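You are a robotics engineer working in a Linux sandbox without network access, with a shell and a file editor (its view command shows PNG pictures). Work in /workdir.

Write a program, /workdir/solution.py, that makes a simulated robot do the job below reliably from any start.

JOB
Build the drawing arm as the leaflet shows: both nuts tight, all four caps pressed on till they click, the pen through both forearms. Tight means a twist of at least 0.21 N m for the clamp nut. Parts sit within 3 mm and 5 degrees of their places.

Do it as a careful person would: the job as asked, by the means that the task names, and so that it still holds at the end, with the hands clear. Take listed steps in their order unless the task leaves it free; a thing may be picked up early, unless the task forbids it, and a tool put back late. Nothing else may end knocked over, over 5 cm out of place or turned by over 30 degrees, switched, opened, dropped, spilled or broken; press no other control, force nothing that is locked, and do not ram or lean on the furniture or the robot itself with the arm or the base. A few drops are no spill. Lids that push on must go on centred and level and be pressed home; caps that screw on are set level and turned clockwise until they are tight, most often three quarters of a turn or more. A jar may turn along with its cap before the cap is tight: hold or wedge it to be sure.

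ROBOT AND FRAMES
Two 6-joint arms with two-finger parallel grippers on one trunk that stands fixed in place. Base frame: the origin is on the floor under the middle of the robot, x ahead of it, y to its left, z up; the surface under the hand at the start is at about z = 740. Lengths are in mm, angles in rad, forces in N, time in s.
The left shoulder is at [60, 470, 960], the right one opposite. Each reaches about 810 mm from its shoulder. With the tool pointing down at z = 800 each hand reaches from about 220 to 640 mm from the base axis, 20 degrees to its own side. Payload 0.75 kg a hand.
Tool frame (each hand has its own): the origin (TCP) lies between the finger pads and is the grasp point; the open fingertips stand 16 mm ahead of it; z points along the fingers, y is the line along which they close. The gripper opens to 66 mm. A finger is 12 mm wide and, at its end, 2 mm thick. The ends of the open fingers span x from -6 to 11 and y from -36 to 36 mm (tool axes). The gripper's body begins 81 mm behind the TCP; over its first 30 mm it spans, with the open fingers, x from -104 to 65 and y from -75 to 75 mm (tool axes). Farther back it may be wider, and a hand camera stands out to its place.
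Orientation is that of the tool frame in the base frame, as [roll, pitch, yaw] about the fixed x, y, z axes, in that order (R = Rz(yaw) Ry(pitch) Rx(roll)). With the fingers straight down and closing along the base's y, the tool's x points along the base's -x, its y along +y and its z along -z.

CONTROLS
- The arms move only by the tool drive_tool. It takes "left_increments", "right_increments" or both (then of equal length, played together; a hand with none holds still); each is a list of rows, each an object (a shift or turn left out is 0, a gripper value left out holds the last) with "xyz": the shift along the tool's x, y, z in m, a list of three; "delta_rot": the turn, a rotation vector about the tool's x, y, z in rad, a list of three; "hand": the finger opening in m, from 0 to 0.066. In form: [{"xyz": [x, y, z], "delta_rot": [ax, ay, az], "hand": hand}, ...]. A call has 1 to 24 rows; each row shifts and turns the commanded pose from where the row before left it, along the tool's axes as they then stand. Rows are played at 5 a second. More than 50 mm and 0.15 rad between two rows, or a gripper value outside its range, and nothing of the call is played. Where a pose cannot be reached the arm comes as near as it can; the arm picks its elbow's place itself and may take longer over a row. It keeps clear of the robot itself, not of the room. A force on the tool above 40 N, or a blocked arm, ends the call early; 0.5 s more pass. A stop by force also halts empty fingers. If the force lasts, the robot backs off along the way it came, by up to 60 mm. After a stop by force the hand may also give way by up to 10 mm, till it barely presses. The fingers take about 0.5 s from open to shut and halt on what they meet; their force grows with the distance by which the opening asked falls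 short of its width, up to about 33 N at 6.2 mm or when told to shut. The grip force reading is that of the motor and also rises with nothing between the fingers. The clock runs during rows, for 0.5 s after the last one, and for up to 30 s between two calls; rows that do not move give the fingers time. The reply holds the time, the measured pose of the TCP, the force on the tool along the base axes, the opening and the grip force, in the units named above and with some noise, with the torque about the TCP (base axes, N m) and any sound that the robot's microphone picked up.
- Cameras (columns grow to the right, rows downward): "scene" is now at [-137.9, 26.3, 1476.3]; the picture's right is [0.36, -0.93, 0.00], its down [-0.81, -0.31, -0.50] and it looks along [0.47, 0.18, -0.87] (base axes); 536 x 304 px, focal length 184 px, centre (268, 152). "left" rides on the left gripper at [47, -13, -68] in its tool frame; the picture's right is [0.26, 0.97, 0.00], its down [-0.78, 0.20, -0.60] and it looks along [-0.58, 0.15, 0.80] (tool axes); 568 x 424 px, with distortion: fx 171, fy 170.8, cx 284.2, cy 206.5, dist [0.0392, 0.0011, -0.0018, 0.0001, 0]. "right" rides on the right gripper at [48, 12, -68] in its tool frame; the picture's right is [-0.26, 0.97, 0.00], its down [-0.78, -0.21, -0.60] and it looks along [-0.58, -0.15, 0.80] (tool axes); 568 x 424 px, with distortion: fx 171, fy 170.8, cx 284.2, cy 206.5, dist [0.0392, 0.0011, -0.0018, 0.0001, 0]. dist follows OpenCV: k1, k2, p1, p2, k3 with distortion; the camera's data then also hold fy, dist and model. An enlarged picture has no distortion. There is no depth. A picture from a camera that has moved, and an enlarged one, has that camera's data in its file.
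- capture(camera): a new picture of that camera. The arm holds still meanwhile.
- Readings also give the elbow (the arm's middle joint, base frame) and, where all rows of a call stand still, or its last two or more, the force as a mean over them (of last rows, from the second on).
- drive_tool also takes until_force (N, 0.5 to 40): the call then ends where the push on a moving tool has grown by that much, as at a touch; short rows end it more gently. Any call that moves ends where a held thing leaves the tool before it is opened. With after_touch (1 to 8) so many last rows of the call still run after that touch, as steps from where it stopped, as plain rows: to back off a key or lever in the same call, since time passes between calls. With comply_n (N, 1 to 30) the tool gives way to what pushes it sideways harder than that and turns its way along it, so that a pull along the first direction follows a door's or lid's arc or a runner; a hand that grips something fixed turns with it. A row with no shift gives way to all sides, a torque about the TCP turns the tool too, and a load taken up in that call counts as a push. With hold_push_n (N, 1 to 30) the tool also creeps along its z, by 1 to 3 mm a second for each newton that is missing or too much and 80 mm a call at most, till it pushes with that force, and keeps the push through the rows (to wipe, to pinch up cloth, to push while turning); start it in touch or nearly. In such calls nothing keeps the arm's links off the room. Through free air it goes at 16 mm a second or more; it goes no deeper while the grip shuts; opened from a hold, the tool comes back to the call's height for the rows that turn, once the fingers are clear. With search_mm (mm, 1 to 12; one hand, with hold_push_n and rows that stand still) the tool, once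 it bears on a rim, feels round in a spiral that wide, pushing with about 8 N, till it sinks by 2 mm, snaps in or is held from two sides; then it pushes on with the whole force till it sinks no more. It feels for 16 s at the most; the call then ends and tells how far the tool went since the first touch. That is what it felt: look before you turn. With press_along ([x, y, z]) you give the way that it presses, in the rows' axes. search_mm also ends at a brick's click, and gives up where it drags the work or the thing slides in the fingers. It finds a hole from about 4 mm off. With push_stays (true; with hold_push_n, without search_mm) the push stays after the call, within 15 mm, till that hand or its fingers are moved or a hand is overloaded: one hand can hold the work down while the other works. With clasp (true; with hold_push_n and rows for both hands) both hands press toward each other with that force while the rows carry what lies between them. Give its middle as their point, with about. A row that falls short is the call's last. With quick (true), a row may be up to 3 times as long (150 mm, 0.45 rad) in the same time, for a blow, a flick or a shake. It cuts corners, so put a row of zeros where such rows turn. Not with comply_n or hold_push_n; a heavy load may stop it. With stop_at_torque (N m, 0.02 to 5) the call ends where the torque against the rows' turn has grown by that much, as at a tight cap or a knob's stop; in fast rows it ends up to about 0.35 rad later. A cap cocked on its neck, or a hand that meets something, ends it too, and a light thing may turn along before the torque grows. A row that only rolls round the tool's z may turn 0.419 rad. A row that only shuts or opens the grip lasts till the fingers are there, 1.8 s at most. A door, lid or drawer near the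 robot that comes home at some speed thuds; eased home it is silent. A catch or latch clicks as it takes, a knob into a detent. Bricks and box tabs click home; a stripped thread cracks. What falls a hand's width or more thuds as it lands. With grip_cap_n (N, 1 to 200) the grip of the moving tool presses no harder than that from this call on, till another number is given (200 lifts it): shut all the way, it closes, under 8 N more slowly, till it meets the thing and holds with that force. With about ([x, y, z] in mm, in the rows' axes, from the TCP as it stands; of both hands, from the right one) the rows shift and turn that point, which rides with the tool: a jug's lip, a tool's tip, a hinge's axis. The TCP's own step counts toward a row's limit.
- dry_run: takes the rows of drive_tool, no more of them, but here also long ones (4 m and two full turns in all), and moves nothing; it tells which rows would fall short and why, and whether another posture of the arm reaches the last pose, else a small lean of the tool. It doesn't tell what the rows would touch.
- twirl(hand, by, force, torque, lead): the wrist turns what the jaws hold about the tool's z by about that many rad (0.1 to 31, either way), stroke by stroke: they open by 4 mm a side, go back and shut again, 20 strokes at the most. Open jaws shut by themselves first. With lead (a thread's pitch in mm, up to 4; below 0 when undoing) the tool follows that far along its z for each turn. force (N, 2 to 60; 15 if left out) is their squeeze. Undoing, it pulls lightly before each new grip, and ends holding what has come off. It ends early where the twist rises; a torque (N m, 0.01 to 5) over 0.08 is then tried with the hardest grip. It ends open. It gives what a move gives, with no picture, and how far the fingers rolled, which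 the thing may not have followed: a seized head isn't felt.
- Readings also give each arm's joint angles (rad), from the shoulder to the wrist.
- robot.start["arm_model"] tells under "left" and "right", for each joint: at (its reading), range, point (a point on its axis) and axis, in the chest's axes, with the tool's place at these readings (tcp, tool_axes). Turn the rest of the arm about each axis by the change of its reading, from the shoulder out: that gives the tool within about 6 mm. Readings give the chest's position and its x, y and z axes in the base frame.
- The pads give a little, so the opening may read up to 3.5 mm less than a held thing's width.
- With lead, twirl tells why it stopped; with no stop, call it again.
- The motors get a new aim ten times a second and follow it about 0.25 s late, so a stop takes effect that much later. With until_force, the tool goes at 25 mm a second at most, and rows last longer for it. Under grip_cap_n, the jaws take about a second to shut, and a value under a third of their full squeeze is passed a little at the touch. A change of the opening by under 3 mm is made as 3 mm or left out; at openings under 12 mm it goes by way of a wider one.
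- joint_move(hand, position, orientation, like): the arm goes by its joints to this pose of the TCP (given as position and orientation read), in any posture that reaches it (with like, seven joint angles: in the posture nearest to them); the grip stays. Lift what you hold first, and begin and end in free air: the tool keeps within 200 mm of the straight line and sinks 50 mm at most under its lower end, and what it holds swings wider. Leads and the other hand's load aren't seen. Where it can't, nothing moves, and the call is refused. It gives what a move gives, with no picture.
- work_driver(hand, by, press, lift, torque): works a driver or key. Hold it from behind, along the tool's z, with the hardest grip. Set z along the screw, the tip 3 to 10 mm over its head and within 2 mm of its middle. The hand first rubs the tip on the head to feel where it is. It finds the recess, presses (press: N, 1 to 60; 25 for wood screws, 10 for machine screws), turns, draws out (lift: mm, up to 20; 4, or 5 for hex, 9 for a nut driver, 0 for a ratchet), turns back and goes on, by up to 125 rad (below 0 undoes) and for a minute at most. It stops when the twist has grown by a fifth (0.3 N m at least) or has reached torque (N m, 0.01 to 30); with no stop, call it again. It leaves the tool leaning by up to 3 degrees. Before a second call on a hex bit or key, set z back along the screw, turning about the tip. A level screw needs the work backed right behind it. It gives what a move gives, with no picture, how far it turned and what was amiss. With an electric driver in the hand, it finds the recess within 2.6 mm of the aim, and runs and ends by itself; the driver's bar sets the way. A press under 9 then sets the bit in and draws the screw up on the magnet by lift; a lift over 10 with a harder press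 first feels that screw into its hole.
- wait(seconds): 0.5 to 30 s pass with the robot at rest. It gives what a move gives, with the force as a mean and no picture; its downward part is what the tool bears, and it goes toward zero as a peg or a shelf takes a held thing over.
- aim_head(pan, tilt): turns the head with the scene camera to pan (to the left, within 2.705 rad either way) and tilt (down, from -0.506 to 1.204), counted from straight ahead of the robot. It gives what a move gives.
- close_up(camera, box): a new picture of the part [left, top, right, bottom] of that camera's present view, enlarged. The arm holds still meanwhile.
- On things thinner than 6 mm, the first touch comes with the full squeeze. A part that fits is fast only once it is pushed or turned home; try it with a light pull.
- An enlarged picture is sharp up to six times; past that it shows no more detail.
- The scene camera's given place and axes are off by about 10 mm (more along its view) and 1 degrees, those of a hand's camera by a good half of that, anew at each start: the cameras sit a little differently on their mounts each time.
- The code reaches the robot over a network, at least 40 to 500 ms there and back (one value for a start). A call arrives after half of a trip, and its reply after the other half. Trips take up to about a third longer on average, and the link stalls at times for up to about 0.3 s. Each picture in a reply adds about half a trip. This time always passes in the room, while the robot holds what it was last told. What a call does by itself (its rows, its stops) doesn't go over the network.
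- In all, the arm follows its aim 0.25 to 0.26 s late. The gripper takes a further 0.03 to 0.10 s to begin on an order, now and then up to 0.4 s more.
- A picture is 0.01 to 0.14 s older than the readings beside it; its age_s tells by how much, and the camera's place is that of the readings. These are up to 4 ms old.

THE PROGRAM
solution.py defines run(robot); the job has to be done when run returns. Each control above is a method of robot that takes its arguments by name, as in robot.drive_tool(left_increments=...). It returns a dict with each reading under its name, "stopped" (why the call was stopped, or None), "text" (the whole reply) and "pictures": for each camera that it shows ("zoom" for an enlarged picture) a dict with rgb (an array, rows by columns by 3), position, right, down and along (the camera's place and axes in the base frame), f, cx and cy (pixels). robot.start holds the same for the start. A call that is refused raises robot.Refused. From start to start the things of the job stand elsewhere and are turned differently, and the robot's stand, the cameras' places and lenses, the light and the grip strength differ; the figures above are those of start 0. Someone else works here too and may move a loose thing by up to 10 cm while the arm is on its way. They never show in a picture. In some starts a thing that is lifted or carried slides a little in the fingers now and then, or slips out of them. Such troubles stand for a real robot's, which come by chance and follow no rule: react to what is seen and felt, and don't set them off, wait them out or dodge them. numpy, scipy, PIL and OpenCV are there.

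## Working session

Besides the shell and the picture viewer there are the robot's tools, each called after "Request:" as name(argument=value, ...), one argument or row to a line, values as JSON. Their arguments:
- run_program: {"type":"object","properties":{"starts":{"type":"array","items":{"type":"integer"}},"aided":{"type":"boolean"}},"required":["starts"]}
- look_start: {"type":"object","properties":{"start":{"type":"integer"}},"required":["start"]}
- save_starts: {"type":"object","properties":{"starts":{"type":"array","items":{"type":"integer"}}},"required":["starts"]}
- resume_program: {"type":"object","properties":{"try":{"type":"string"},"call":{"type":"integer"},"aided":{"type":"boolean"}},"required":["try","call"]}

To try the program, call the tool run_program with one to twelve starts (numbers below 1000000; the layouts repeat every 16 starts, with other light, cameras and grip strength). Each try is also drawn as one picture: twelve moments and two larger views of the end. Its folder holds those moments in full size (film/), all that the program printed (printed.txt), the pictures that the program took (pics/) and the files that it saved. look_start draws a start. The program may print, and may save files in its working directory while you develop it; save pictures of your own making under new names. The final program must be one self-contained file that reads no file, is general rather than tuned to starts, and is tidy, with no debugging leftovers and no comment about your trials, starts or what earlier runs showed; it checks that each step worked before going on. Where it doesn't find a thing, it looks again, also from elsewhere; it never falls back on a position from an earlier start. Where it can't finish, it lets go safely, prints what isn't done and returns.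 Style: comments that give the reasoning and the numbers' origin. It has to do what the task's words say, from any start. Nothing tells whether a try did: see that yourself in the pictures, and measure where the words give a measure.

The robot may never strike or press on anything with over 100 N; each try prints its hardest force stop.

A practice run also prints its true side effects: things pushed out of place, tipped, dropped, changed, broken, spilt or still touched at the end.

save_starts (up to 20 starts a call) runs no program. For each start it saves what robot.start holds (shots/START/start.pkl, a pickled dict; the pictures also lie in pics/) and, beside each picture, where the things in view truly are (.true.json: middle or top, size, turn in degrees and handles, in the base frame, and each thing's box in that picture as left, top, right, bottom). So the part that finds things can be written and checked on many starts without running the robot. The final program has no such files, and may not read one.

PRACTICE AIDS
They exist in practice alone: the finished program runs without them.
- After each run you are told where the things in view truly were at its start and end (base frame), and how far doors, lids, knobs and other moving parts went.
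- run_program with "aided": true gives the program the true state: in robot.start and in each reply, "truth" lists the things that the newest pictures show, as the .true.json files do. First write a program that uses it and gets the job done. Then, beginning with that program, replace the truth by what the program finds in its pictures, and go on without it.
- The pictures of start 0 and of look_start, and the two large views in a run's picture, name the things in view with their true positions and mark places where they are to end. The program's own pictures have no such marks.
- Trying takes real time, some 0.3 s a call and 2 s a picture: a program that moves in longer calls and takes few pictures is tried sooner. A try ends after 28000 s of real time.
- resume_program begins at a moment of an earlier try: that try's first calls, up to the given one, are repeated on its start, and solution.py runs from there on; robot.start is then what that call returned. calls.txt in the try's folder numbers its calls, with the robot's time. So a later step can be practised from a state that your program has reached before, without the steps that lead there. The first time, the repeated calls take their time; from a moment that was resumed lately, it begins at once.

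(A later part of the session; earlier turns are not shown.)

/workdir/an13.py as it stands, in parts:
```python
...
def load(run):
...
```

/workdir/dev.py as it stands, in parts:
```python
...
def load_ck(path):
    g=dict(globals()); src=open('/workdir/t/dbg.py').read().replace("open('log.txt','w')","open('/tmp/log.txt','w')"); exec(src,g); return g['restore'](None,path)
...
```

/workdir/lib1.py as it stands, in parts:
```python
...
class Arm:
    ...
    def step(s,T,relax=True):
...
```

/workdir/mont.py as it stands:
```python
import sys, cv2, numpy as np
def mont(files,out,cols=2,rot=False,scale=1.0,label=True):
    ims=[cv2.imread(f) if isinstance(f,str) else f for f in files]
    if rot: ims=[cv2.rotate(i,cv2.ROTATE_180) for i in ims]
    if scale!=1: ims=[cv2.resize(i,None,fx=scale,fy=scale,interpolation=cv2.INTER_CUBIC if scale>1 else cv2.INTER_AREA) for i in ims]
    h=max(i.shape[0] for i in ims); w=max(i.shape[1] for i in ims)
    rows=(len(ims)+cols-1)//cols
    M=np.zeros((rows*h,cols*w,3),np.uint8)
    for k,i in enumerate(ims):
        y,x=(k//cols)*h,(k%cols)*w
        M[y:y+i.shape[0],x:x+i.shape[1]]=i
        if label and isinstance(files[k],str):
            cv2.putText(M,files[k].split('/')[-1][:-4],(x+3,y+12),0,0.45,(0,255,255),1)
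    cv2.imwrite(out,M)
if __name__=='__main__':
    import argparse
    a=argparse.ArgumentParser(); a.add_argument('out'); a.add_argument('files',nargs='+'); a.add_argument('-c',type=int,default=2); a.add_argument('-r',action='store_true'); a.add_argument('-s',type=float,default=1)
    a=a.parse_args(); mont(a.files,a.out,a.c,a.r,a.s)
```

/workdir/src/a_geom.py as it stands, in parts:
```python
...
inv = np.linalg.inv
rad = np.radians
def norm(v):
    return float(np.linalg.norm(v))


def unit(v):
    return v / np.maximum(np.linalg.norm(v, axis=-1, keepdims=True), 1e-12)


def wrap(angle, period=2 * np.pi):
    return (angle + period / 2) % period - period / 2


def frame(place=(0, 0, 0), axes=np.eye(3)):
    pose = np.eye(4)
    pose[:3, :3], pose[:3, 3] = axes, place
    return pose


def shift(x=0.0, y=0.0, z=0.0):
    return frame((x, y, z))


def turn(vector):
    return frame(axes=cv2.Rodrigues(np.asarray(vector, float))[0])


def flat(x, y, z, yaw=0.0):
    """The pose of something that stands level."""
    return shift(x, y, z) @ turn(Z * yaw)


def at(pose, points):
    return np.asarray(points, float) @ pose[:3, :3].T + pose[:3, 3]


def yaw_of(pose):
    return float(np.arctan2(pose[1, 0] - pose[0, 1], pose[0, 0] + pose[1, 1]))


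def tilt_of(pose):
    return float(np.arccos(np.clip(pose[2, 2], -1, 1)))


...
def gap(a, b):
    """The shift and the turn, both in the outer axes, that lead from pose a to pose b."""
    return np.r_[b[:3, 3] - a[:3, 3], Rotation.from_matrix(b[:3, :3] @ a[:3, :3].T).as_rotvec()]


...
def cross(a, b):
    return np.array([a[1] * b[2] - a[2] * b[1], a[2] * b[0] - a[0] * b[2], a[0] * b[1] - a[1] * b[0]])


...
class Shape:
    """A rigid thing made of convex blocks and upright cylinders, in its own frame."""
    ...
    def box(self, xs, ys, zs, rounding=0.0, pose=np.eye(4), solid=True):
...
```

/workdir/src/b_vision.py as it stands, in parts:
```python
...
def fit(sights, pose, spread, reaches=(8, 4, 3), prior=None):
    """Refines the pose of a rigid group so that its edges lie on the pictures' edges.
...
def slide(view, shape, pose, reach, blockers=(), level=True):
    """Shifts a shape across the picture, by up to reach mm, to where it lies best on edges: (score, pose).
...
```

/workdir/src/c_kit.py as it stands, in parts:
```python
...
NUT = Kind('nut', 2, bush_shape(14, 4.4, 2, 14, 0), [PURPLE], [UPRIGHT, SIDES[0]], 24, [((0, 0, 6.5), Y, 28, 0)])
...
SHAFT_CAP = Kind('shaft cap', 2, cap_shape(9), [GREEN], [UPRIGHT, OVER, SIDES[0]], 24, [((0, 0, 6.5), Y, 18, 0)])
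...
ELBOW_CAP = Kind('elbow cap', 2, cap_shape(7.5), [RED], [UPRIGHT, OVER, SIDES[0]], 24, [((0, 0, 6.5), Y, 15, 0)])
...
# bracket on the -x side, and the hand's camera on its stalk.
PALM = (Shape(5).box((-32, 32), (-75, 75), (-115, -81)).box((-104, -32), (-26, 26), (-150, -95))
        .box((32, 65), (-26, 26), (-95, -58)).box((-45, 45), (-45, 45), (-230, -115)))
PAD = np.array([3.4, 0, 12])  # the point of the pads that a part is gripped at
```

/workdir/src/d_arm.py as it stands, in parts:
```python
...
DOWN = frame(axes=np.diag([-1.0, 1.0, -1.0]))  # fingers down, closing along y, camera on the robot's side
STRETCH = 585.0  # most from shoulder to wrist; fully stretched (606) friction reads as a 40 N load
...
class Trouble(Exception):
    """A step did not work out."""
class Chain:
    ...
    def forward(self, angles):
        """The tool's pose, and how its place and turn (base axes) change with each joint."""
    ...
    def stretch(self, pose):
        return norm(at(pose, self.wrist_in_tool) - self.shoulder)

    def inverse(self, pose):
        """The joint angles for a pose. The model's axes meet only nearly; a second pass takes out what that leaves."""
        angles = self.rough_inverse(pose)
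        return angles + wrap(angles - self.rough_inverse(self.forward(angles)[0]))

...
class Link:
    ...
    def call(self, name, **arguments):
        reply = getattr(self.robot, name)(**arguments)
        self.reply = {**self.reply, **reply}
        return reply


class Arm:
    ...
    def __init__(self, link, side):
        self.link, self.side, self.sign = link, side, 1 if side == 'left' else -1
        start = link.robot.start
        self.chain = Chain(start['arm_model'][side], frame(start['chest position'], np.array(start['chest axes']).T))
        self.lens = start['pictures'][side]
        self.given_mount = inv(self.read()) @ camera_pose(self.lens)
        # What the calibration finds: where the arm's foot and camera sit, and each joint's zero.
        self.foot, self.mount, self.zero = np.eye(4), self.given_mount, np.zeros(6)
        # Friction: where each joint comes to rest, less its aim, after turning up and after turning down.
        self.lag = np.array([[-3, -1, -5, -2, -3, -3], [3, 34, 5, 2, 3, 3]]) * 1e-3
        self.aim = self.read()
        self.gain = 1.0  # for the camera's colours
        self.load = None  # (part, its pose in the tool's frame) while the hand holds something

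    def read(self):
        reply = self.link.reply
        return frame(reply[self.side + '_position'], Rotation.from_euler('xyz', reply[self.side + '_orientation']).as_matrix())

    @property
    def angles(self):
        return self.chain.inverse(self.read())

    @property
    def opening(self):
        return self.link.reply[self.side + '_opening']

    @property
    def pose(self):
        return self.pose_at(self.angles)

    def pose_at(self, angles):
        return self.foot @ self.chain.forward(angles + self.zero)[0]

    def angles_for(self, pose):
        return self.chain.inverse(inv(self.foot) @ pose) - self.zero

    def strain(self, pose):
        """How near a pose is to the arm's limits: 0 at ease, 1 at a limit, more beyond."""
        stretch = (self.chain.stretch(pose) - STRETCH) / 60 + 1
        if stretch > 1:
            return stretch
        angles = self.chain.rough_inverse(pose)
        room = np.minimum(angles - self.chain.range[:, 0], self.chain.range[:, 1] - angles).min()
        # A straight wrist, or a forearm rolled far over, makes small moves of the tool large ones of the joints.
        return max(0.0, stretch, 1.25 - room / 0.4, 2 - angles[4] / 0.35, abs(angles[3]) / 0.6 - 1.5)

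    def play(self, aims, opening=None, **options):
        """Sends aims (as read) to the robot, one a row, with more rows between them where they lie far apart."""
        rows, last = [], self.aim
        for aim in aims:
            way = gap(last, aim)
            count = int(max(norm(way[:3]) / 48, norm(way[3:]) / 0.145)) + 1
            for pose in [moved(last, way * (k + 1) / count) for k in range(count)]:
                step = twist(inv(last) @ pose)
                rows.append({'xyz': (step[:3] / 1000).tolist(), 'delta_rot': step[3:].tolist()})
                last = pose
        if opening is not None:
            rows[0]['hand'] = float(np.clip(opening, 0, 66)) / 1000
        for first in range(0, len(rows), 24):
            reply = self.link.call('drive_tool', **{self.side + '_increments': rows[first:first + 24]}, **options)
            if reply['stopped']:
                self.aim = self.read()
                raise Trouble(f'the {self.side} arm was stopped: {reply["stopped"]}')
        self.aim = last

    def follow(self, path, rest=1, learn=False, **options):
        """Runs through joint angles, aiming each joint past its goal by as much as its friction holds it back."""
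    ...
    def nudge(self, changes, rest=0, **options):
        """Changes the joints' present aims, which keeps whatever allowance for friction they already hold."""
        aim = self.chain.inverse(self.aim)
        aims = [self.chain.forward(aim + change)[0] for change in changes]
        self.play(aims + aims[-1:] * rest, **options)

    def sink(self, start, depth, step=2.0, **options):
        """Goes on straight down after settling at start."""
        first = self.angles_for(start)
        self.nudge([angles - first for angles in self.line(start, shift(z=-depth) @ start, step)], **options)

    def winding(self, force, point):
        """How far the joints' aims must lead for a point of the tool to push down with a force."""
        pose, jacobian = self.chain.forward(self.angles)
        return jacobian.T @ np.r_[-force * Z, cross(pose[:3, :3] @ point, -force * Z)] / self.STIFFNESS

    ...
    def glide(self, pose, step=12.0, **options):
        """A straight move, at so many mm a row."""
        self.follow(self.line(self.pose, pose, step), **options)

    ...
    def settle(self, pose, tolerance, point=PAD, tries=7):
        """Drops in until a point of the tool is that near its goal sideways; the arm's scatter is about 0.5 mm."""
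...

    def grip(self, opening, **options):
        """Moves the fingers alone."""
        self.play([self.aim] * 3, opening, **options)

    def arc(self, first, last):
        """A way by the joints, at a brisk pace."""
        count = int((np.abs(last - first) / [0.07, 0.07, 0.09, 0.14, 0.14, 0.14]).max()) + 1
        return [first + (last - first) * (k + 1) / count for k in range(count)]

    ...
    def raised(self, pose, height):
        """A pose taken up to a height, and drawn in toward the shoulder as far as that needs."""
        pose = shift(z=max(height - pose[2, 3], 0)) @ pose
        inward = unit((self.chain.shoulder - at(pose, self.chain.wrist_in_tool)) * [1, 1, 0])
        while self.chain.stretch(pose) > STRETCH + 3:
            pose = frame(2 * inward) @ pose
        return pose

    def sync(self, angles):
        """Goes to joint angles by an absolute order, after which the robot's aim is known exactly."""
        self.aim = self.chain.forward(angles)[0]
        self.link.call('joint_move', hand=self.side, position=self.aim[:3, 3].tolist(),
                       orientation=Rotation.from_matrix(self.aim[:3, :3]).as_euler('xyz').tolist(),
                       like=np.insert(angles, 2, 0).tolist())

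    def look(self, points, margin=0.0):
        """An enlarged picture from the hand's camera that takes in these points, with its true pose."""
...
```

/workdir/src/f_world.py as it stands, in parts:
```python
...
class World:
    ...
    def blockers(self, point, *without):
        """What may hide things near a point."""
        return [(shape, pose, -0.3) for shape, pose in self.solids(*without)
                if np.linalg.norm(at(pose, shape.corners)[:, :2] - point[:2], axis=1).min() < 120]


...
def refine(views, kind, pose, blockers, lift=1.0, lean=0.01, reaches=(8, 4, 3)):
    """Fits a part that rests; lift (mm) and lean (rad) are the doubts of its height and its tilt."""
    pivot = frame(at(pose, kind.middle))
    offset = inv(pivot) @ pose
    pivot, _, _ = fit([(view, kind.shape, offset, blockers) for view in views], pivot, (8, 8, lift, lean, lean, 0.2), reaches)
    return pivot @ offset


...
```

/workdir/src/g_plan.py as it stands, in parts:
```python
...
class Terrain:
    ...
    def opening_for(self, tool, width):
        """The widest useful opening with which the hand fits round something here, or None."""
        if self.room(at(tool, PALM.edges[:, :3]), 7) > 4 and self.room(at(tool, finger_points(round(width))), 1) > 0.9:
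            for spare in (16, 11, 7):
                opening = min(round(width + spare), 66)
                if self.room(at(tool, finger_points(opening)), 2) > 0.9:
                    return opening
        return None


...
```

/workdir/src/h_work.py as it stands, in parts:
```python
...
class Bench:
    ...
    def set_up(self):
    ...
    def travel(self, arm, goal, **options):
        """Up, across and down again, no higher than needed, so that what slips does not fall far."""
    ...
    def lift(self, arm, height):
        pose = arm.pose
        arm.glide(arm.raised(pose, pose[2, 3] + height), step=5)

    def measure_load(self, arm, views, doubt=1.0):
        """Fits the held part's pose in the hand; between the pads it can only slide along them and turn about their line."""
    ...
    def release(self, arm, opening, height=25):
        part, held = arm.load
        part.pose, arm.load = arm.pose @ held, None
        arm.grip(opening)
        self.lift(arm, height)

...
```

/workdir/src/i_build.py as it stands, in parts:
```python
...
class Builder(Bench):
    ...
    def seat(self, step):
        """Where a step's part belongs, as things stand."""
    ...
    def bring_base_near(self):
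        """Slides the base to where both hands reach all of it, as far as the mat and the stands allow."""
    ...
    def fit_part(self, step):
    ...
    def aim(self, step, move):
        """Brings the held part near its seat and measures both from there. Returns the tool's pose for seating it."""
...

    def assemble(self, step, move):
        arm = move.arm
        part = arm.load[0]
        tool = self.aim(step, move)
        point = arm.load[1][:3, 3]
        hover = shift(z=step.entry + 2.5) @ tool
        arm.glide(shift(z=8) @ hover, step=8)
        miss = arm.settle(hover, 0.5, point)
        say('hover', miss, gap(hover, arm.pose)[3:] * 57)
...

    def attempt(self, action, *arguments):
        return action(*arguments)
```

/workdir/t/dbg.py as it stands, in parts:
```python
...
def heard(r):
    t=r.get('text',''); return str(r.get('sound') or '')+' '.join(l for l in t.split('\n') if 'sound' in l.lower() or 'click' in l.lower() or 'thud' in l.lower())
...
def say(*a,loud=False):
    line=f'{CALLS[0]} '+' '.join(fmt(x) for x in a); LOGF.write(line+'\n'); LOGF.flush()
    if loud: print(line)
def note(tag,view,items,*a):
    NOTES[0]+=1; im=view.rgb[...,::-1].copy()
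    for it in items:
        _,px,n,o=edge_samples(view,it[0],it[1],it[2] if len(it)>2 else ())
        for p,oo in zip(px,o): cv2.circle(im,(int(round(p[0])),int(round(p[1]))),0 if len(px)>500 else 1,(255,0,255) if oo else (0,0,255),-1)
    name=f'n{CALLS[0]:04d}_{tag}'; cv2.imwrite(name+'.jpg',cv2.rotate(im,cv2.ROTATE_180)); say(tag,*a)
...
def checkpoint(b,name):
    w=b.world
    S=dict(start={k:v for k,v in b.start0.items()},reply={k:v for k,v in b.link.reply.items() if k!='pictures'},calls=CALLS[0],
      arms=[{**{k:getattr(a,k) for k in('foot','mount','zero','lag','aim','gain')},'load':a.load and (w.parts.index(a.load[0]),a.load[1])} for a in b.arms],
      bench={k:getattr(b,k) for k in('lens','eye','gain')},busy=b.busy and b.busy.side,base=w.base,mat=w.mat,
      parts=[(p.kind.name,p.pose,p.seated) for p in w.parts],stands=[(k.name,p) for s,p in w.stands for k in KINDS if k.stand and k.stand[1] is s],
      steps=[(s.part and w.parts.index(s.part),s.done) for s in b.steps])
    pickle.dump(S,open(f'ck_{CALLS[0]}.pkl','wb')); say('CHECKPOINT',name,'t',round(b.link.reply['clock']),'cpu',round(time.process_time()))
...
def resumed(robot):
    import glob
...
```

```bash
cd /workdir && python3 - <<'E'
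p='src/c_kit.py'; s=open(p).read()
a=s.index("PALM = (Shape(5)"); b=s.index("PAD = np.array")
s=s[:a]+'''PALM_BOXES = [((-25, 25), (-79, 79), (-115, -81)), ((-104, -25), (-26, 26), (-150, -83)),
              ((25, 64), (-26, 26), (-95, -58)), ((-45, 45), (-45, 45), (-230, -115))]
PALM = functools.reduce(lambda shape, box: shape.box(*box), PALM_BOXES, Shape(5))
PALM_POINTS = np.array([point for box in PALM_BOXES
                        for point in itertools.product(*(np.linspace(a, b, int((b - a) / 14) + 2) for a, b in box))
                        if any(value in ends for value, ends in zip(point, box))])
'''+s[b:]
open(p,'w').write(s)
for p in ('src/g_plan.py','src/h_work.py'):
    s=open(p).read().replace("PALM.edges[:, :3]","PALM_POINTS"); open(p,'w').write(s)
p='src/d_arm.py'; s=open(p).read()
s=s.replace('''        """How near a pose is to the arm's limits: 0 at ease, 1 at a limit, more beyond."""
''','''        """How near a pose is to the arm's limits: 0 at ease, 1 at a limit, more beyond."""
        pose = frame(-self.offset) @ pose
''')
s=s.replace("while self.chain.stretch(pose) > STRETCH + 3:","while self.chain.stretch(frame(-self.offset) @ pose) > STRETCH + 3:")
s=s.replace('''    def pose_at(self, angles):''','''    @property
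    def offset(self):
        """How far the shoulder truly is from where the robot believes it."""
        return at(self.foot, self.chain.shoulder) - self.chain.shoulder

    def pose_at(self, angles):''')
s=s.replace('''    def arc(self, first, last):''','''    def roll(self, angle, step=0.41, rest=1):
        """Turns the last joint alone; more than zero is clockwise as seen from behind the hand."""
        count = int(abs(angle) / step) + 1
        self.send([{'delta_rot': [0, 0, angle / count]}] * count + [{}] * rest, self.aim @ turn(Z * angle))

    def feel(self, force, width):
        """Lets the robot feel round for a hole while it pushes straight down. Its aim is unknown after that."""
        reply = self.link.call('drive_tool', **{self.side + '_increments': [{}] * 2}, hold_push_n=force, search_mm=width,
                               press_along=(-self.aim[2, :3]).tolist())
        say('felt', reply['stopped'], heard(reply))
        self.sync(self.angles)

    def arc(self, first, last):''')
s=s.replace('''        for first in range(0, len(rows), 24):
            reply''','''        self.send(rows, last, **options)

    def send(self, rows, last, **options):
        for first in range(0, len(rows), 24):
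            reply''')
s=s.replace('''                self.aim = self.read()
                raise''','''                self.sync(self.angles)
                raise''')
s=s.replace('''    def grip(self, opening, **options):''','''    def creep(self, pose, tolerance, point=PAD):
        """Stops short of a pose, then makes up what is missing in each joint without turning any of them back."""
        angles = self.angles_for(pose)
        back = self.angles_for(shift(z=6) @ pose) - angles
        sense = np.where(back < -2e-3, 1, -1)
        short = -sense * np.array([0.003, 0.004, 0.004, 0.006, 0.006, 0.006])
        back = -sense * np.maximum(np.abs(back), 2 * np.abs(short))
        self.follow([angles + short + share * back for share in (1.2, 1.2, 0.8, 0.4, 0.1, 0)], learn=True)
        for count in range(4):
            miss = at(pose, point) - at(self.pose, point)
            say('creep', count, (angles - self.angles) * 1e3 * sense / [1, 1, 1, 57.3, 57.3, 57.3], miss)
            self.nudge([sense * np.maximum(sense * (angles - self.angles), 0) * 0.8])
        return miss

    def grip(self, opening, **options):''')
open(p,'w').write(s)

p='src/i_build.py'; s=open(p).read()
a=s.index("    def assemble(self, step, move):"); b=s.index("    def attempt(self")
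s=s[:a]+'''    def insert(self, step, arm, tool, home):
        """Lowers the held part until it is within so many mm of its seat, and feels for the way where it is held up."""
        point, searches = arm.load[1][:3, 3], 0
        hover = shift(z=step.entry + 2.5) @ tool
        arm.glide(shift(z=8) @ hover, step=8)
        miss = arm.settle(hover, 0.5, point)
        say('hover', miss, gap(hover, arm.pose)[3:] * 57)

        def height():
            return (at(arm.pose, point) - at(tool, point))[2]

        aimed = height()
        while height() > home:
            depth = min(9.0, aimed - home + 4)
            arm.sink(shift(z=aimed) @ tool, depth, step=1.5, rest=1)
            aimed -= depth
            say('sunk', at(arm.pose, point) - at(tool, point), aimed, self.link.reply[arm.side + '_contact_force'], heard(self.link.reply))
            if height() > home and height() - aimed > 3.5:
                if searches == 3:
                    raise Trouble(f'the {step.name} does not go in')
                arm.feel(8, 3)
                aimed, searches = height(), searches + 1
                say('searched', at(arm.pose, point) - at(tool, point))

    def assemble(self, step, move):
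        arm = move.arm
        part = arm.load[0]
        tool = self.aim(step, move)
        point = arm.load[1][:3, 3]
        self.insert(step, arm, tool, {NUT: 9.0, SHAFT_CAP: 6.0, ELBOW_CAP: 6.0}.get(step.kind, 1.5))
        if step.kind in (SHAFT_CAP, ELBOW_CAP):
            for force in (5, 10, 15, 20, 25):
                arm.nudge([arm.winding(5, point) * k / 3 for k in (1, 2, 3)], rest=2)
                say('press', force, at(arm.pose, point) - at(tool, point), self.link.reply[arm.side + '_contact_force'], heard(self.link.reply), loud=True)
                if 'click' in heard(self.link.reply):
                    break
            arm.nudge([-arm.winding(force, point)], rest=1)
        self.measure_load(arm, [arm.look(at(arm.pose @ arm.load[1], part.shape.corners), 8)], 2)
        say('seen', arm.pose[:3, 3] + arm.pose[:3, :3] @ arm.load[1][:3, 3] - self.seat(step)[:3, 3])
        self.release(arm, move.put.opening, 30)
        part.seated, step.part, step.done = True, part, True
        if step.kind is NUT:
            self.screw(step, arm)
        view = arm.look(at(part.pose, part.shape.corners), 15)
        part.pose = refine([view], part.kind, part.pose, self.world.blockers(part.middle, part), 2, 0.03)
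        note('after', view, [(part.shape, part.pose)], part.pose[:3, 3] - self.seat(step)[:3, 3], np.degrees([tilt_of(part.pose), wrap(yaw_of(part.pose) - yaw_of(self.seat(step)), 2 * np.pi / part.kind.fold)]))

    def over_nut(self, arm, nut, wrist):
        """Joint angles with the hand's axis through a nut, as upright as the arm's reach allows."""
        middle = at(nut, [0, 0, 8])
        outward = unit((middle - arm.chain.shoulder) * [1, 1, 0])
        for lean in rad(np.arange(EXTRA_LEAN, 25, 0.5)):
            pose = frame(middle) @ turn(cross(outward, Z) * lean) @ DOWN @ shift(z=-11 - 16 * lean)
            if arm.chain.stretch(frame(-arm.offset) @ pose) < STRETCH + 3:
                break
        say('lean', np.degrees(lean))
        return np.r_[arm.angles_for(pose)[:5], wrist]

    def measure_nut(self, arm, step):
        part = step.part
        view = arm.look(at(part.pose, part.shape.corners), 14)
        starts = [slide(view, part.shape, shift(z=z) @ part.pose, 6)[1] for z in (0, -4)]
        pose, share, _ = max((fit([(view, part.shape, np.eye(4), ())], start, (5, 5, 5, 0.02, 0.02, 0.001), (24, 16, 12, 8, 4, 3))
                              for start in starts), key=lambda found: found[1])
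        note('nut', view, [(part.shape, pose)], share, pose[:3, 3] - self.seat(step)[:3, 3], np.degrees(pose[:2, 2]))
        part.pose = flat(*pose[:3, 3])

    def screw(self, step, arm):
        part = step.part

        def twist_now():
            return np.array(self.link.reply[arm.side + '_moment']) @ arm.pose[:3, 2], (arm.angles - arm.chain.inverse(arm.aim))[5] * 15

        arm.roll(arm.angles[5] - 2.9)
        for stroke in range(9):
            self.measure_nut(arm, step)
            tool = arm.pose_at(self.over_nut(arm, part.pose, 2.9))
            miss = at(inv(tool) @ arm.pose, [0, 0, 12]) - [0, 0, 12]
            say('stroke', stroke, 'miss', miss)
            if norm(miss) > 1.5:
                arm.glide(shift(z=6) @ tool, step=5)
                arm.settle(tool, 0.8)
            arm.grip(0, grip_cap_n=8)
            arm.play([arm.aim] * 3)
            say('gripped', arm.opening, self.link.reply[arm.side + '_grip_force'])
            for k in range(4):
                arm.roll(1.45, 0.3, rest=2)
                say('  rolled', np.array(twist_now()) * 100, arm.pose[:3, 3] - tool[:3, 3], arm.opening, heard(self.link.reply))
            tight = twist_now()[1] > 0.12
            arm.grip(38, grip_cap_n=200)
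            arm.roll(-5.8)
            if tight:
                break
        self.measure_nut(arm, step)
        arm.grip(0)
        for k in range(14):
            arm.roll(0.06, 0.02, rest=3)
            say('  tightening', np.array(twist_now()) * 100, np.degrees(arm.angles[5]), heard(self.link.reply))
            if twist_now()[1] > 0.45:
                break
        arm.grip(38)
        self.measure_nut(arm, step)
        self.lift(arm, 30)

'''+s[b:]
open(p,'w').write(s)
E
cat > t/main1.py <<'E'
def run(robot):
    global EXTRA_LEAN
    b=resumed(robot)
    if not b:
        b=Builder(robot); b.start0=dict(robot.start); b.set_up(); checkpoint(b,'set up')
    try:
        if not any(s.done for s in b.steps) and norm(b.world.base[:2,3]-b.world.mat[:2,3])<5:
            b.bring_base_near(); checkpoint(b,'dragged')
        for arm in b.arms:
            pose=shift(440,arm.sign*30,880)@turn(Z*arm.sign)@DOWN; b.travel(arm,pose)
            for k in range(5): arm.creep(shift(k,0,0)@pose,0.3)
        steps=list(b.steps); steps[4],steps[5]=steps[5],steps[4]
        for s in steps:
            if not s.done and s.kind not in SKIP:
                EXTRA_LEAN=10 if s.name=='left nut' else 0
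                say('STEP',s.name,loud=True); b.fit_part(s); checkpoint(b,s.name)
                if s.name==STOP: break
    except Exception: traceback.print_exc(limit=-3,file=sys.stdout)
STOP='pen'; SKIP=()
E
python3 build.py t/dbg.py t/main1.py; python3 -c "
from dev import *
print(len(PALM_POINTS))"
```

```text
764
```

Request:
resume_program(
  try="014_start12",
  call=133,
)

```text
start 12: the program ran to its end; ended at 560 s after 93 calls; force stops 0; side effects: da servo0 is still touched; picture: runs/019_start12/film.png
truly, at the start (base frame, mm): drawing slate middle [315.0, 150.0, 761.0], turned -90.0 degrees; servo motor middle [408.0, 54.0, 780.0], turned -128.0 degrees; upper arm middle [435.0, 247.0, 768.0], turned -90.0 degrees; spacer ring middle [265.0, -250.0, 755.0], turned 60.0 degrees; footed forearm middle [515.0, 231.0, 775.0], turned -90.0 degrees; servo motor middle [282.0, -295.0, 780.0], turned 66.0 degrees; upper arm middle [380.0, 247.0, 768.0], turned -90.0 degrees; spacer ring middle [370.0, -400.0, 755.0], turned -90.0 degrees; plain forearm middle [445.0, -354.0, 763.0], turned -90.0 degrees; clamp bar middle [525.0, -340.0, 762.0], turned -90.0 degrees; felt pen middle [524.0, -470.0, 802.0], turned -90.0 degrees; shaft cap middle [312.0, 37.0, 756.0], turned 130.0 degrees; elbow cap middle [305.0, -400.0, 756.0], turned -90.0 degrees; clamp nut middle [497.0, 64.0, 757.0], turned -64.0 degrees; elbow cap middle [374.0, -558.0, 746.0], turned 37.0 degrees; clamp nut middle [445.0, -470.0, 757.0], turned -90.0 degrees
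truly, at the end (base frame, mm): drawing slate middle [315.0, 150.0, 761.0], turned -90.0 degrees; servo motor middle [492.0, -2.0, 790.0], turned -89.0 degrees; upper arm middle [435.0, 248.0, 768.0], turned -90.0 degrees; spacer ring middle [265.0, -250.0, 755.0], turned 60.0 degrees; servo motor middle [282.0, -295.0, 780.0], turned 66.0 degrees; upper arm middle [380.0, 248.0, 768.0], turned -90.0 degrees; spacer ring middle [370.0, -400.0, 755.0], turned -90.0 degrees; plain forearm middle [445.0, -353.0, 763.0], turned -90.0 degrees; clamp bar middle [525.0, -340.0, 762.0], turned -90.0 degrees; felt pen middle [524.0, -470.0, 802.0], turned -90.0 degrees; shaft cap middle [381.0, 128.0, 756.0], turned 148.0 degrees; elbow cap middle [305.0, -400.0, 756.0], turned -90.0 degrees; clamp nut middle [382.0, 171.0, 757.0], turned 144.0 degrees; shaft cap middle [450.0, 158.0, 756.0], turned 98.0 degrees; elbow cap middle [374.0, -558.0, 746.0], turned 37.0 degrees; clamp nut middle [445.0, -470.0, 757.0], turned -90.0 degrees
restored /workdir/runs/014_start12/ck_133.pkl 346.8 347.0
191 STEP left servo
Traceback (most recent call last):
  File "solution.py", line 1648, in fit_part
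    return self.assemble(step, move)
           ~~~~~~~~~~~~~^^^^^^^^^^^^
  File "solution.py", line 1729, in assemble
    self.insert(step, arm, tool, {NUT: 9.0, SHAFT_CAP: 6.0, ELBOW_CAP: 6.0}.get(step.kind, 1.5))
    ~~~~~~~~~~~^^^^^^^^^^^^^^^^^^^^^^^^^^^^^^^^^^^^^^^^^^^^^^^^^^^^^^^^^^^^^^^^^^^^^^^^^^^^^^^^^
  File "solution.py", line 1719, in insert
    raise Trouble(f'the {step.name} does not go in')
<run_path>.Trouble: the left servo does not go in
```

```bash
cd /workdir && grep creep runs/019_start12/log.txt | awk '{print}' | cut -c1-90 | awk '$3==0||$3==1||$3==3' | sed 's/creep //' | head -30; awk '$1>191' runs/019_start12/log.txt | cut -c1-170
```

```text
138 0 [5.0 7.7 -4.7 3.7 0.5 6.4] [4.0 1.0 5.9]
139 1 [1.3 8.3 -2.5 2.6 2.2 2.6] [2.2 -0.5 5.6]
141 3 [-1.0 -0.1 -2.0 0.8 -0.9 -0.0] [-0.2 -0.4 0.5]
143 0 [3.9 -1.9 -14.7 9.0 -6.8 11.2] [4.1 1.6 3.3]
144 1 [0.7 0.9 -9.5 0.3 -4.2 -2.1] [1.2 -0.6 3.4]
146 3 [-0.1 -1.8 -12.3 -1.6 -3.8 -3.0] [0.8 -1.5 2.7]
148 0 [2.9 13.2 16.6 4.4 19.0 4.7] [3.2 0.3 2.7]
149 1 [1.8 1.7 -3.9 -0.1 -4.3 2.6] [0.8 0.6 2.1]
151 3 [-0.4 2.1 -1.8 -0.2 -2.7 0.4] [-0.2 -0.2 1.7]
153 0 [3.3 2.5 -0.4 -1.1 1.8 3.9] [1.7 0.6 1.6]
154 1 [3.2 1.8 -1.3 -1.1 1.5 3.8] [1.7 0.5 1.5]
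156 3 [-1.7 -4.1 -8.8 -1.4 -7.4 -0.1] [-1.1 -0.7 0.2]
158 0 [2.9 6.7 8.7 8.3 10.0 5.5] [3.2 1.5 1.3]
159 1 [1.8 -8.2 -20.8 -0.1 -11.4 4.5] [1.5 -0.2 1.4]
161 3 [-0.2 -7.6 -16.0 -0.6 -4.4 -7.6] [0.9 -1.4 0.4]
167 0 [1.7 17.8 14.6 1.6 10.9 0.5] [1.6 -0.1 6.0]
168 1 [0.1 8.3 2.6 -0.3 2.7 -1.2] [0.5 0.6 4.1]
170 3 [-1.0 -7.9 -17.1 -2.0 -12.9 1.5] [-0.7 0.8 0.5]
172 0 [2.7 19.3 15.4 9.2 10.8 5.6] [3.2 -1.6 6.6]
173 1 [1.2 -4.0 -11.1 -1.3 -9.0 3.8] [0.3 -0.2 1.0]
175 3 [-0.7 -3.9 -7.7 -1.4 -5.6 2.1] [-0.5 0.5 0.0]
177 0 [3.4 -0.1 -13.7 4.2 -4.7 7.0] [3.4 -0.4 4.1]
178 1 [-1.0 0.9 -11.5 4.2 -3.4 2.6] [1.4 1.2 4.0]
180 3 [-1.4 -3.8 -18.5 -2.8 -10.7 -3.8] [-0.2 1.9 3.3]
182 0 [2.6 0.9 -10.7 5.2 -3.1 9.4] [3.0 -0.5 3.8]
183 1 [2.5 2.3 6.7 -0.6 11.9 0.6] [1.9 0.1 -0.6]
185 3 [0.7 1.7 1.3 -2.4 1.4 -3.4] [0.1 0.2 0.6]
187 0 [2.1 8.0 25.6 6.8 24.7 8.0] [2.5 -1.2 -3.0]
188 1 [2.3 2.2 -13.8 -0.3 -7.5 -2.0] [1.9 0.3 5.5]
190 3 [-0.9 -1.7 -14.8 0.7 -8.0 -2.1] [0.5 1.2 3.4]
195 inspect servo 0.71 [0.3 1.1 -0.5 0.2 0.4 -0.0]
203 grip 18.90 miss [1.9 -1.3 1.2 -0.3 -0.4 0.2] [0.5 -0.1 -0.2 -0.0 -0.0 -0.0]
204 move left True 0.73 lean 25.00 [0.0 0.0 27.0] 36 36
208 load servo 0.54 [-0.7 -0.5 -3.7 -0.0 0.0 0.3]
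208 seat-base 0.95 [0.3 1.3 0.3 0.0 -0.1 -0.1]
216 hover [0.3 4.1 -7.7] [-0.6 -0.5 -0.3]
217 sunk [2.6 -4.6 22.3] 13.23 [-5.7 -3.2 27.8] 
218 felt None 
219 searched [-1.5 -2.3 21.4]
220 sunk [-0.1 -3.4 21.2] 12.36 [-5.1 6.0 12.6] 
221 felt None 
222 searched [4.4 -6.5 20.9]
223 sunk [6.1 -7.9 20.6] 11.87 [-1.4 0.3 12.3] 
224 felt None 
225 searched [11.7 -9.5 20.6]
226 sunk [13.2 -11.0 20.7] 11.57 [-1.2 -0.8 12.5] 
```

```bash
cd /workdir && python3 mont.py v/m.png runs/019_start12/n0195_inspect.jpg runs/019_start12/n0208_load.jpg runs/019_start12/n0208_seat-base.jpg runs/019_start12/film/11*.png -c 2 -s 1.1
```

```text
(no output)
```

View /workdir/v/m.png

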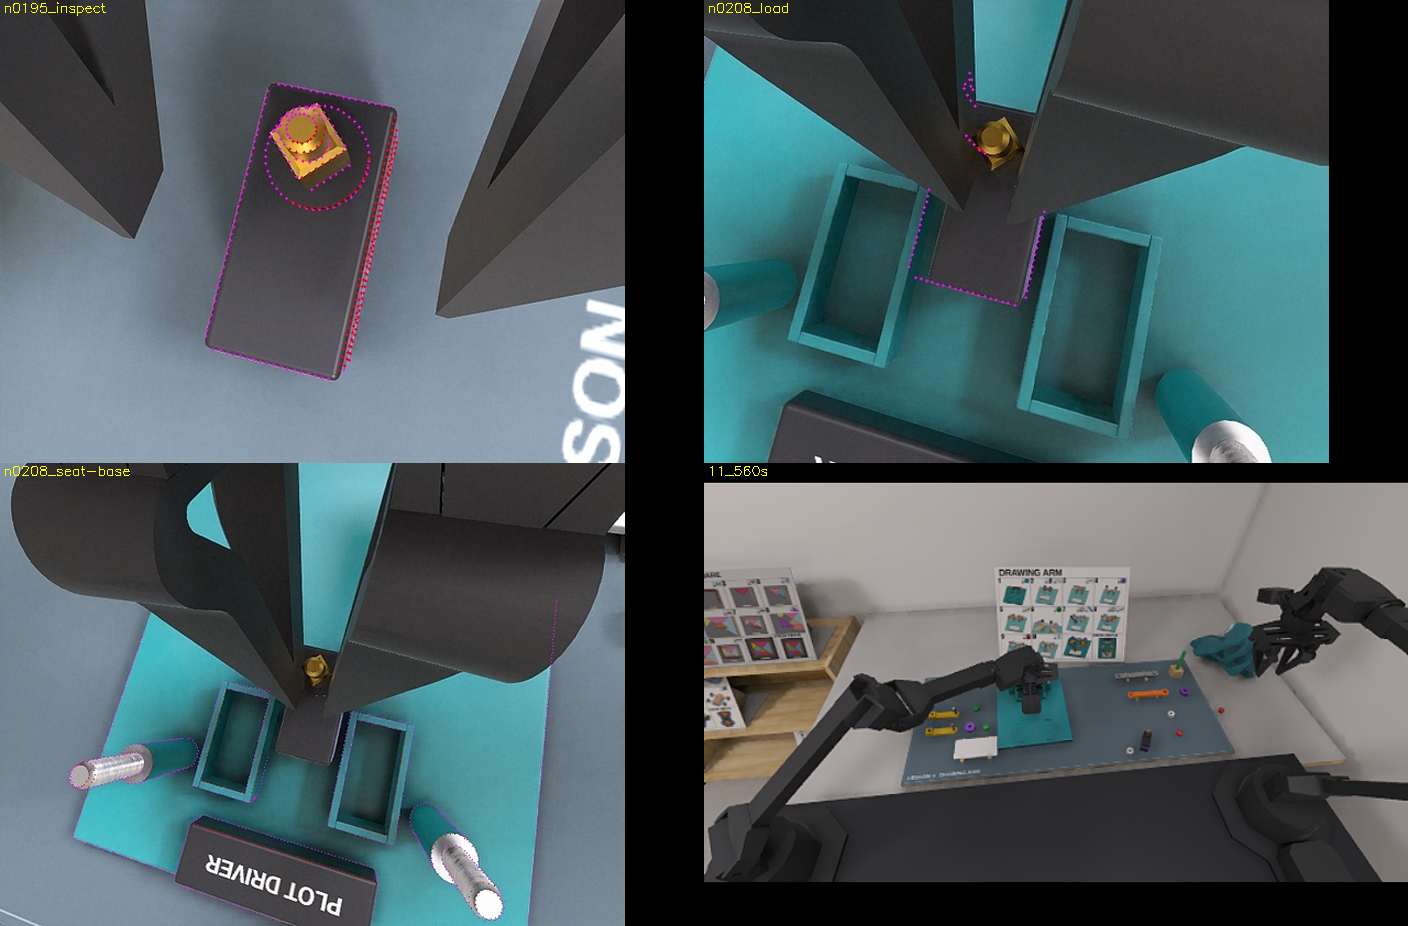

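```bash
cd /workdir
ls runs/019_start12/*.pkl; cat > an20.py <<'E'
from dev import *
b=load_ck('runs/014_start12/ck_133.pkl')
REC=pickle.load(open('runs/019_start12/rec.pkl','rb'))
last={}
for c,side,aim,q,F,M,mean,load in REC:
    arm=b.arms[side=='right']
    if side in last and (137<c<162 or 195<c<217):
        a0,q0=last[side]; J=arm.chain.forward(q)[1]
        print(c,side[0],'daim',((aim-a0)*1e3).round(1),'dq',((q-q0)*1e3).round(1),'lag',((q-aim)*1e3).round(0),'elb',round(np.degrees(q[2])))
    last[side]=aim,q
E
python3 an20.py | sed 's/  */ /g' | cut -c1-150
```

```text
runs/019_start12/rec.pkl
138 l daim [ 1.7 -43.7 7.7 -0.4 -5.3 -4. ] dq [ 8.1 7.2 -20.5 1.8 8.7 3.7] lag [ 0. 43. 9. 2. 3. 2.] elb 34
139 l daim [-4. -6.2 0. -2.9 -0.4 -5.1] dq [-3.7 0.6 -2.2 -1.1 1.8 -3.7] lag [ 1. 50. 7. 4. 5. 4.] elb 34
140 l daim [-1. -6.7 0. -2.1 -1.8 -2.1] dq [-1.3 -7.9 -0.2 -3.6 -3.4 -0.6] lag [ 0. 48. 7. 2. 3. 5.] elb 34
141 l daim [ 0. -0.4 0. -0. -0. -1.6] dq [-1. -0.6 -0.2 1.9 0.2 -2. ] lag [-1. 48. 7. 4. 3. 5.] elb 34
142 l daim [ 0. -0. 0. -0.7 -0. 0. ] dq [ 0.6 -4.8 7.6 -0.6 -4.7 0.7] lag [-0. 43. 14. 4. -1. 5.] elb 35
143 l daim [ 2.5 16.6 -16.1 7.1 10.8 7.3] dq [ 3.1 8.7 -5.8 8.7 4.2 9.2] lag [ 0. 35. 25. 6. -8. 7.] elb 34
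144 l daim [-3.1 -0. 0. -7.2 -0. -8.9] dq [ -3.2 2.7 -5.1 -8.7 2.6 -13.3] lag [ 0. 38. 19. 4. -5. 3.] elb 34
145 l daim [-0.6 -0.7 0. -0.2 -0. 0. ] dq [-0.6 0.3 -1.7 -0. 1.3 -0.7] lag [ 0. 39. 18. 5. -4. 2.] elb 34
146 l daim [-0.1 -1. 0. -0.2 -0. 0. ] dq [-0.3 -3. 4.5 -1.9 -0.9 -0.2] lag [ 0. 37. 22. 3. -5. 2.] elb 34
147 l daim [ 0. -0. 0. -0. -0. 0.] dq [-0.4 -1.7 2.6 -0.6 -2.9 -1.4] lag [-0. 35. 25. 2. -8. 1.] elb 34
148 l daim [ 2. 10.9 -17.2 5.8 11.5 4.5] dq [ 2.2 22.4 -42.8 6.7 31.2 7.8] lag [-0. 47. -1. 3. 12. 4.] elb 32
149 l daim [ -2.3 -10.5 13.3 -3.5 -15.2 -3.8] dq [ -1.1 -11.5 20.5 -4.5 -23.4 -2.1] lag [ 1. 46. 6. 2. 4. 6.] elb 33
150 l daim [-1.5 -1.3 0. -0. -0. -2.1] dq [-2.1 -0.2 0. -0.1 0.1 -2.1] lag [ 1. 47. 6. 2. 4. 6.] elb 33
151 l daim [ 0. -1.2 0. -0. -0. -0.5] dq [-0.1 0.6 -2.1 -0. 1.5 -0.2] lag [ 0. 49. 4. 2. 6. 6.] elb 33
152 l daim [ 0. -1.6 0. -0. -0. -0.3] dq [-0.2 -2.5 3.6 -2.7 -2.6 -7.2] lag [ 0. 48. 8. -1. 3. -1.] elb 33
153 l daim [ 2.5 15.1 -18.9 4.5 14.9 6.1] dq [ 2.6 8.9 -16.6 1.7 12.8 9.4] lag [ 0. 42. 10. -3. 1. 2.] elb 32
154 l daim [-2.7 -2. 0. -0. -1.5 -3.1] dq [-0.1 -0.7 1. -0. -0.3 -0.1] lag [ 3. 43. 11. -3. 2. 5.] elb 32
155 l daim [-2.6 -1.4 0. -0. -1.2 -3.1] dq [-4.7 -5.9 7.6 -0.2 -9.1 -3.7] lag [ 1. 39. 19. -4. -6. 5.] elb 33
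156 l daim [ 0. -0. 0. -0. -0. -0.1] dq [-0.2 -0.1 -0.2 -0. 0.2 -0.2] lag [ 0. 39. 19. -4. -6. 5.] elb 33
157 l daim [ 0. -0. 0. -0. -0. 0.] dq [-0.1 -0.7 1. -0. -0.3 -0.1] lag [ 0. 38. 20. -4. -6. 5.] elb 33
158 l daim [ 3.7 10.5 -14.6 4.3 11. 6.3] dq [ 3.4 17.7 -30.4 9.7 23.5 4.4] lag [ 0. 45. 4. 2. 6. 3.] elb 31
159 l daim [-2.3 -5.4 7. -6.6 -8. -4.4] dq [ -1.1 -14.9 29.5 -8.4 -21.4 -1. ] lag [ 1. 36. 26. -0. -7. 6.] elb 33
160 l daim [-1.4 -0. 0. -0. -0. -3.6] dq [-1.7 0.6 -1.5 -0. 0.9 -1.7] lag [ 1. 36. 25. -0. -6. 8.] elb 33
161 l daim [-0.1 -0. 0. -0. -0. -2.2] dq [ -0.3 -0. -3.2 -0.4 6.1 -10.4] lag [ 1. 36. 22. -0. 0. -0.] elb 32
196 l daim [-7.2 18.4 -1.7 0. -9.8 3. ] dq [ -1.4 15.8 -1.3 -1. -14.4 3.4] lag [ 1. -8. 15. 4. 4. 1.] elb 110
197 l daim [ -0.1 18.8 2.7 -2.9 -20.6 12.5] dq [ -0.8 20.1 2.4 -2.4 -21. 5.1] lag [ 0. -7. 15. 4. 4. -7.] elb 110
198 l daim [-0.2 1.3 -1.5 -2. 0.6 -0.9] dq [ 0.8 5.3 -0.7 -3.3 3.4 1.6] lag [ 1. -3. 16. 3. 7. -4.] elb 110
199 l daim [-0.6 -1.9 -1.1 -0. -1.5 -1.9] dq [-2.2 -0.1 -8.2 3.4 -2.5 -5.7] lag [-0. -1. 9. 6. 6. -8.] elb 110
200 l daim [ 0.7 -1.9 3.8 -2.1 0. 1.6] dq [ 2.8 -1.5 6.2 -5.8 6.7 6.1] lag [ 2. -1. 11. 3. 12. -3.] elb 110
201 l daim [-1. -1. 0. 1.4 -4. -2.1] dq [-0.8 -2.9 1.4 3.5 -7.2 -0.7] lag [ 2. -3. 13. 5. 9. -2.] elb 110
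202 l daim [ -0.2 51.6 3.9 -8.4 -52.9 18.6] dq [ -1.9 50.5 -1.6 -11.7 -52.8 20.5] lag [ 0. -4. 7. 1. 9. -0.] elb 110
203 l daim [0. 0. 0. 0. 0. 0.] dq [-0.8 1.4 -1.7 -0.3 0.1 -0.7] lag [-0. -2. 5. 1. 9. -1.] elb 110
204 l daim [ 0.3 -61.6 -8.9 8.8 47. -16.3] dq [ -0.6 -30.4 0.7 4.9 32.6 -14.3] lag [-1. 29. 15. -3. -5. 1.] elb 110
206 l daim [ 143.8 558.8 -1092.6 -111.5 -13.6 -1471.8] dq [ 141.9 522.3 -1091.4 -110.5 -10. -1470.2] lag [-3. -8. 16. -2. -2. 3.] elb 48
209 l daim [-70.1 -81.2 67.8 17.5 -54.3 -54.2] dq [-52.1 -35.1 65. 21.3 -63. -43.7] lag [ 15. 38. 13. 2. -10. 13.] elb 51
210 l daim [ -0. 59.6 4.6 -9.9 -15. 13.4] dq [-5.5 3. -1.4 -5.7 -5.8 -2.4] lag [ 9. -18. 7. 6. -1. -3.] elb 51
211 l daim [-4.5 6.9 -1. -1.1 6. -0.3] dq [ 0.8 4.4 -6.2 -7.8 3.1 10.2] lag [ 15. -21. 2. -0. -4. 8.] elb 51
212 l daim [-5. 6. 2.8 3.6 4.3 -6. ] dq [ -3.6 -1.9 3.8 3.1 3. -11.4] lag [ 16. -29. 3. -1. -5. 2.] elb 51
213 l daim [-2.8 6.9 0.5 1.7 2.5 0.4] dq [ 0.2 0. 0.3 -0.3 -0. -3.1] lag [ 19. -35. 3. -3. -8. -1.] elb 51
214 l daim [-2.9 6.9 0.3 1.9 2.5 2.3] dq [-0.9 0.7 -2.4 2.2 2.8 -0.8] lag [ 21. -42. 0. -3. -8. -4.] elb 51
215 l daim [-2.3 6.7 1.7 0.5 0.9 2.8] dq [ 1.9 1.8 -5.2 5.6 10.7 2.1] lag [ 25. -47. -7. 3. 2. -5.] elb 51
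216 l daim [-3.5 5.6 4.8 -2.9 -5.6 1.5] dq [-1.4 -1. 4.4 -5.3 -8.9 0.9] lag [ 27. -53. -7. 0. -1. -6.] elb 51
```

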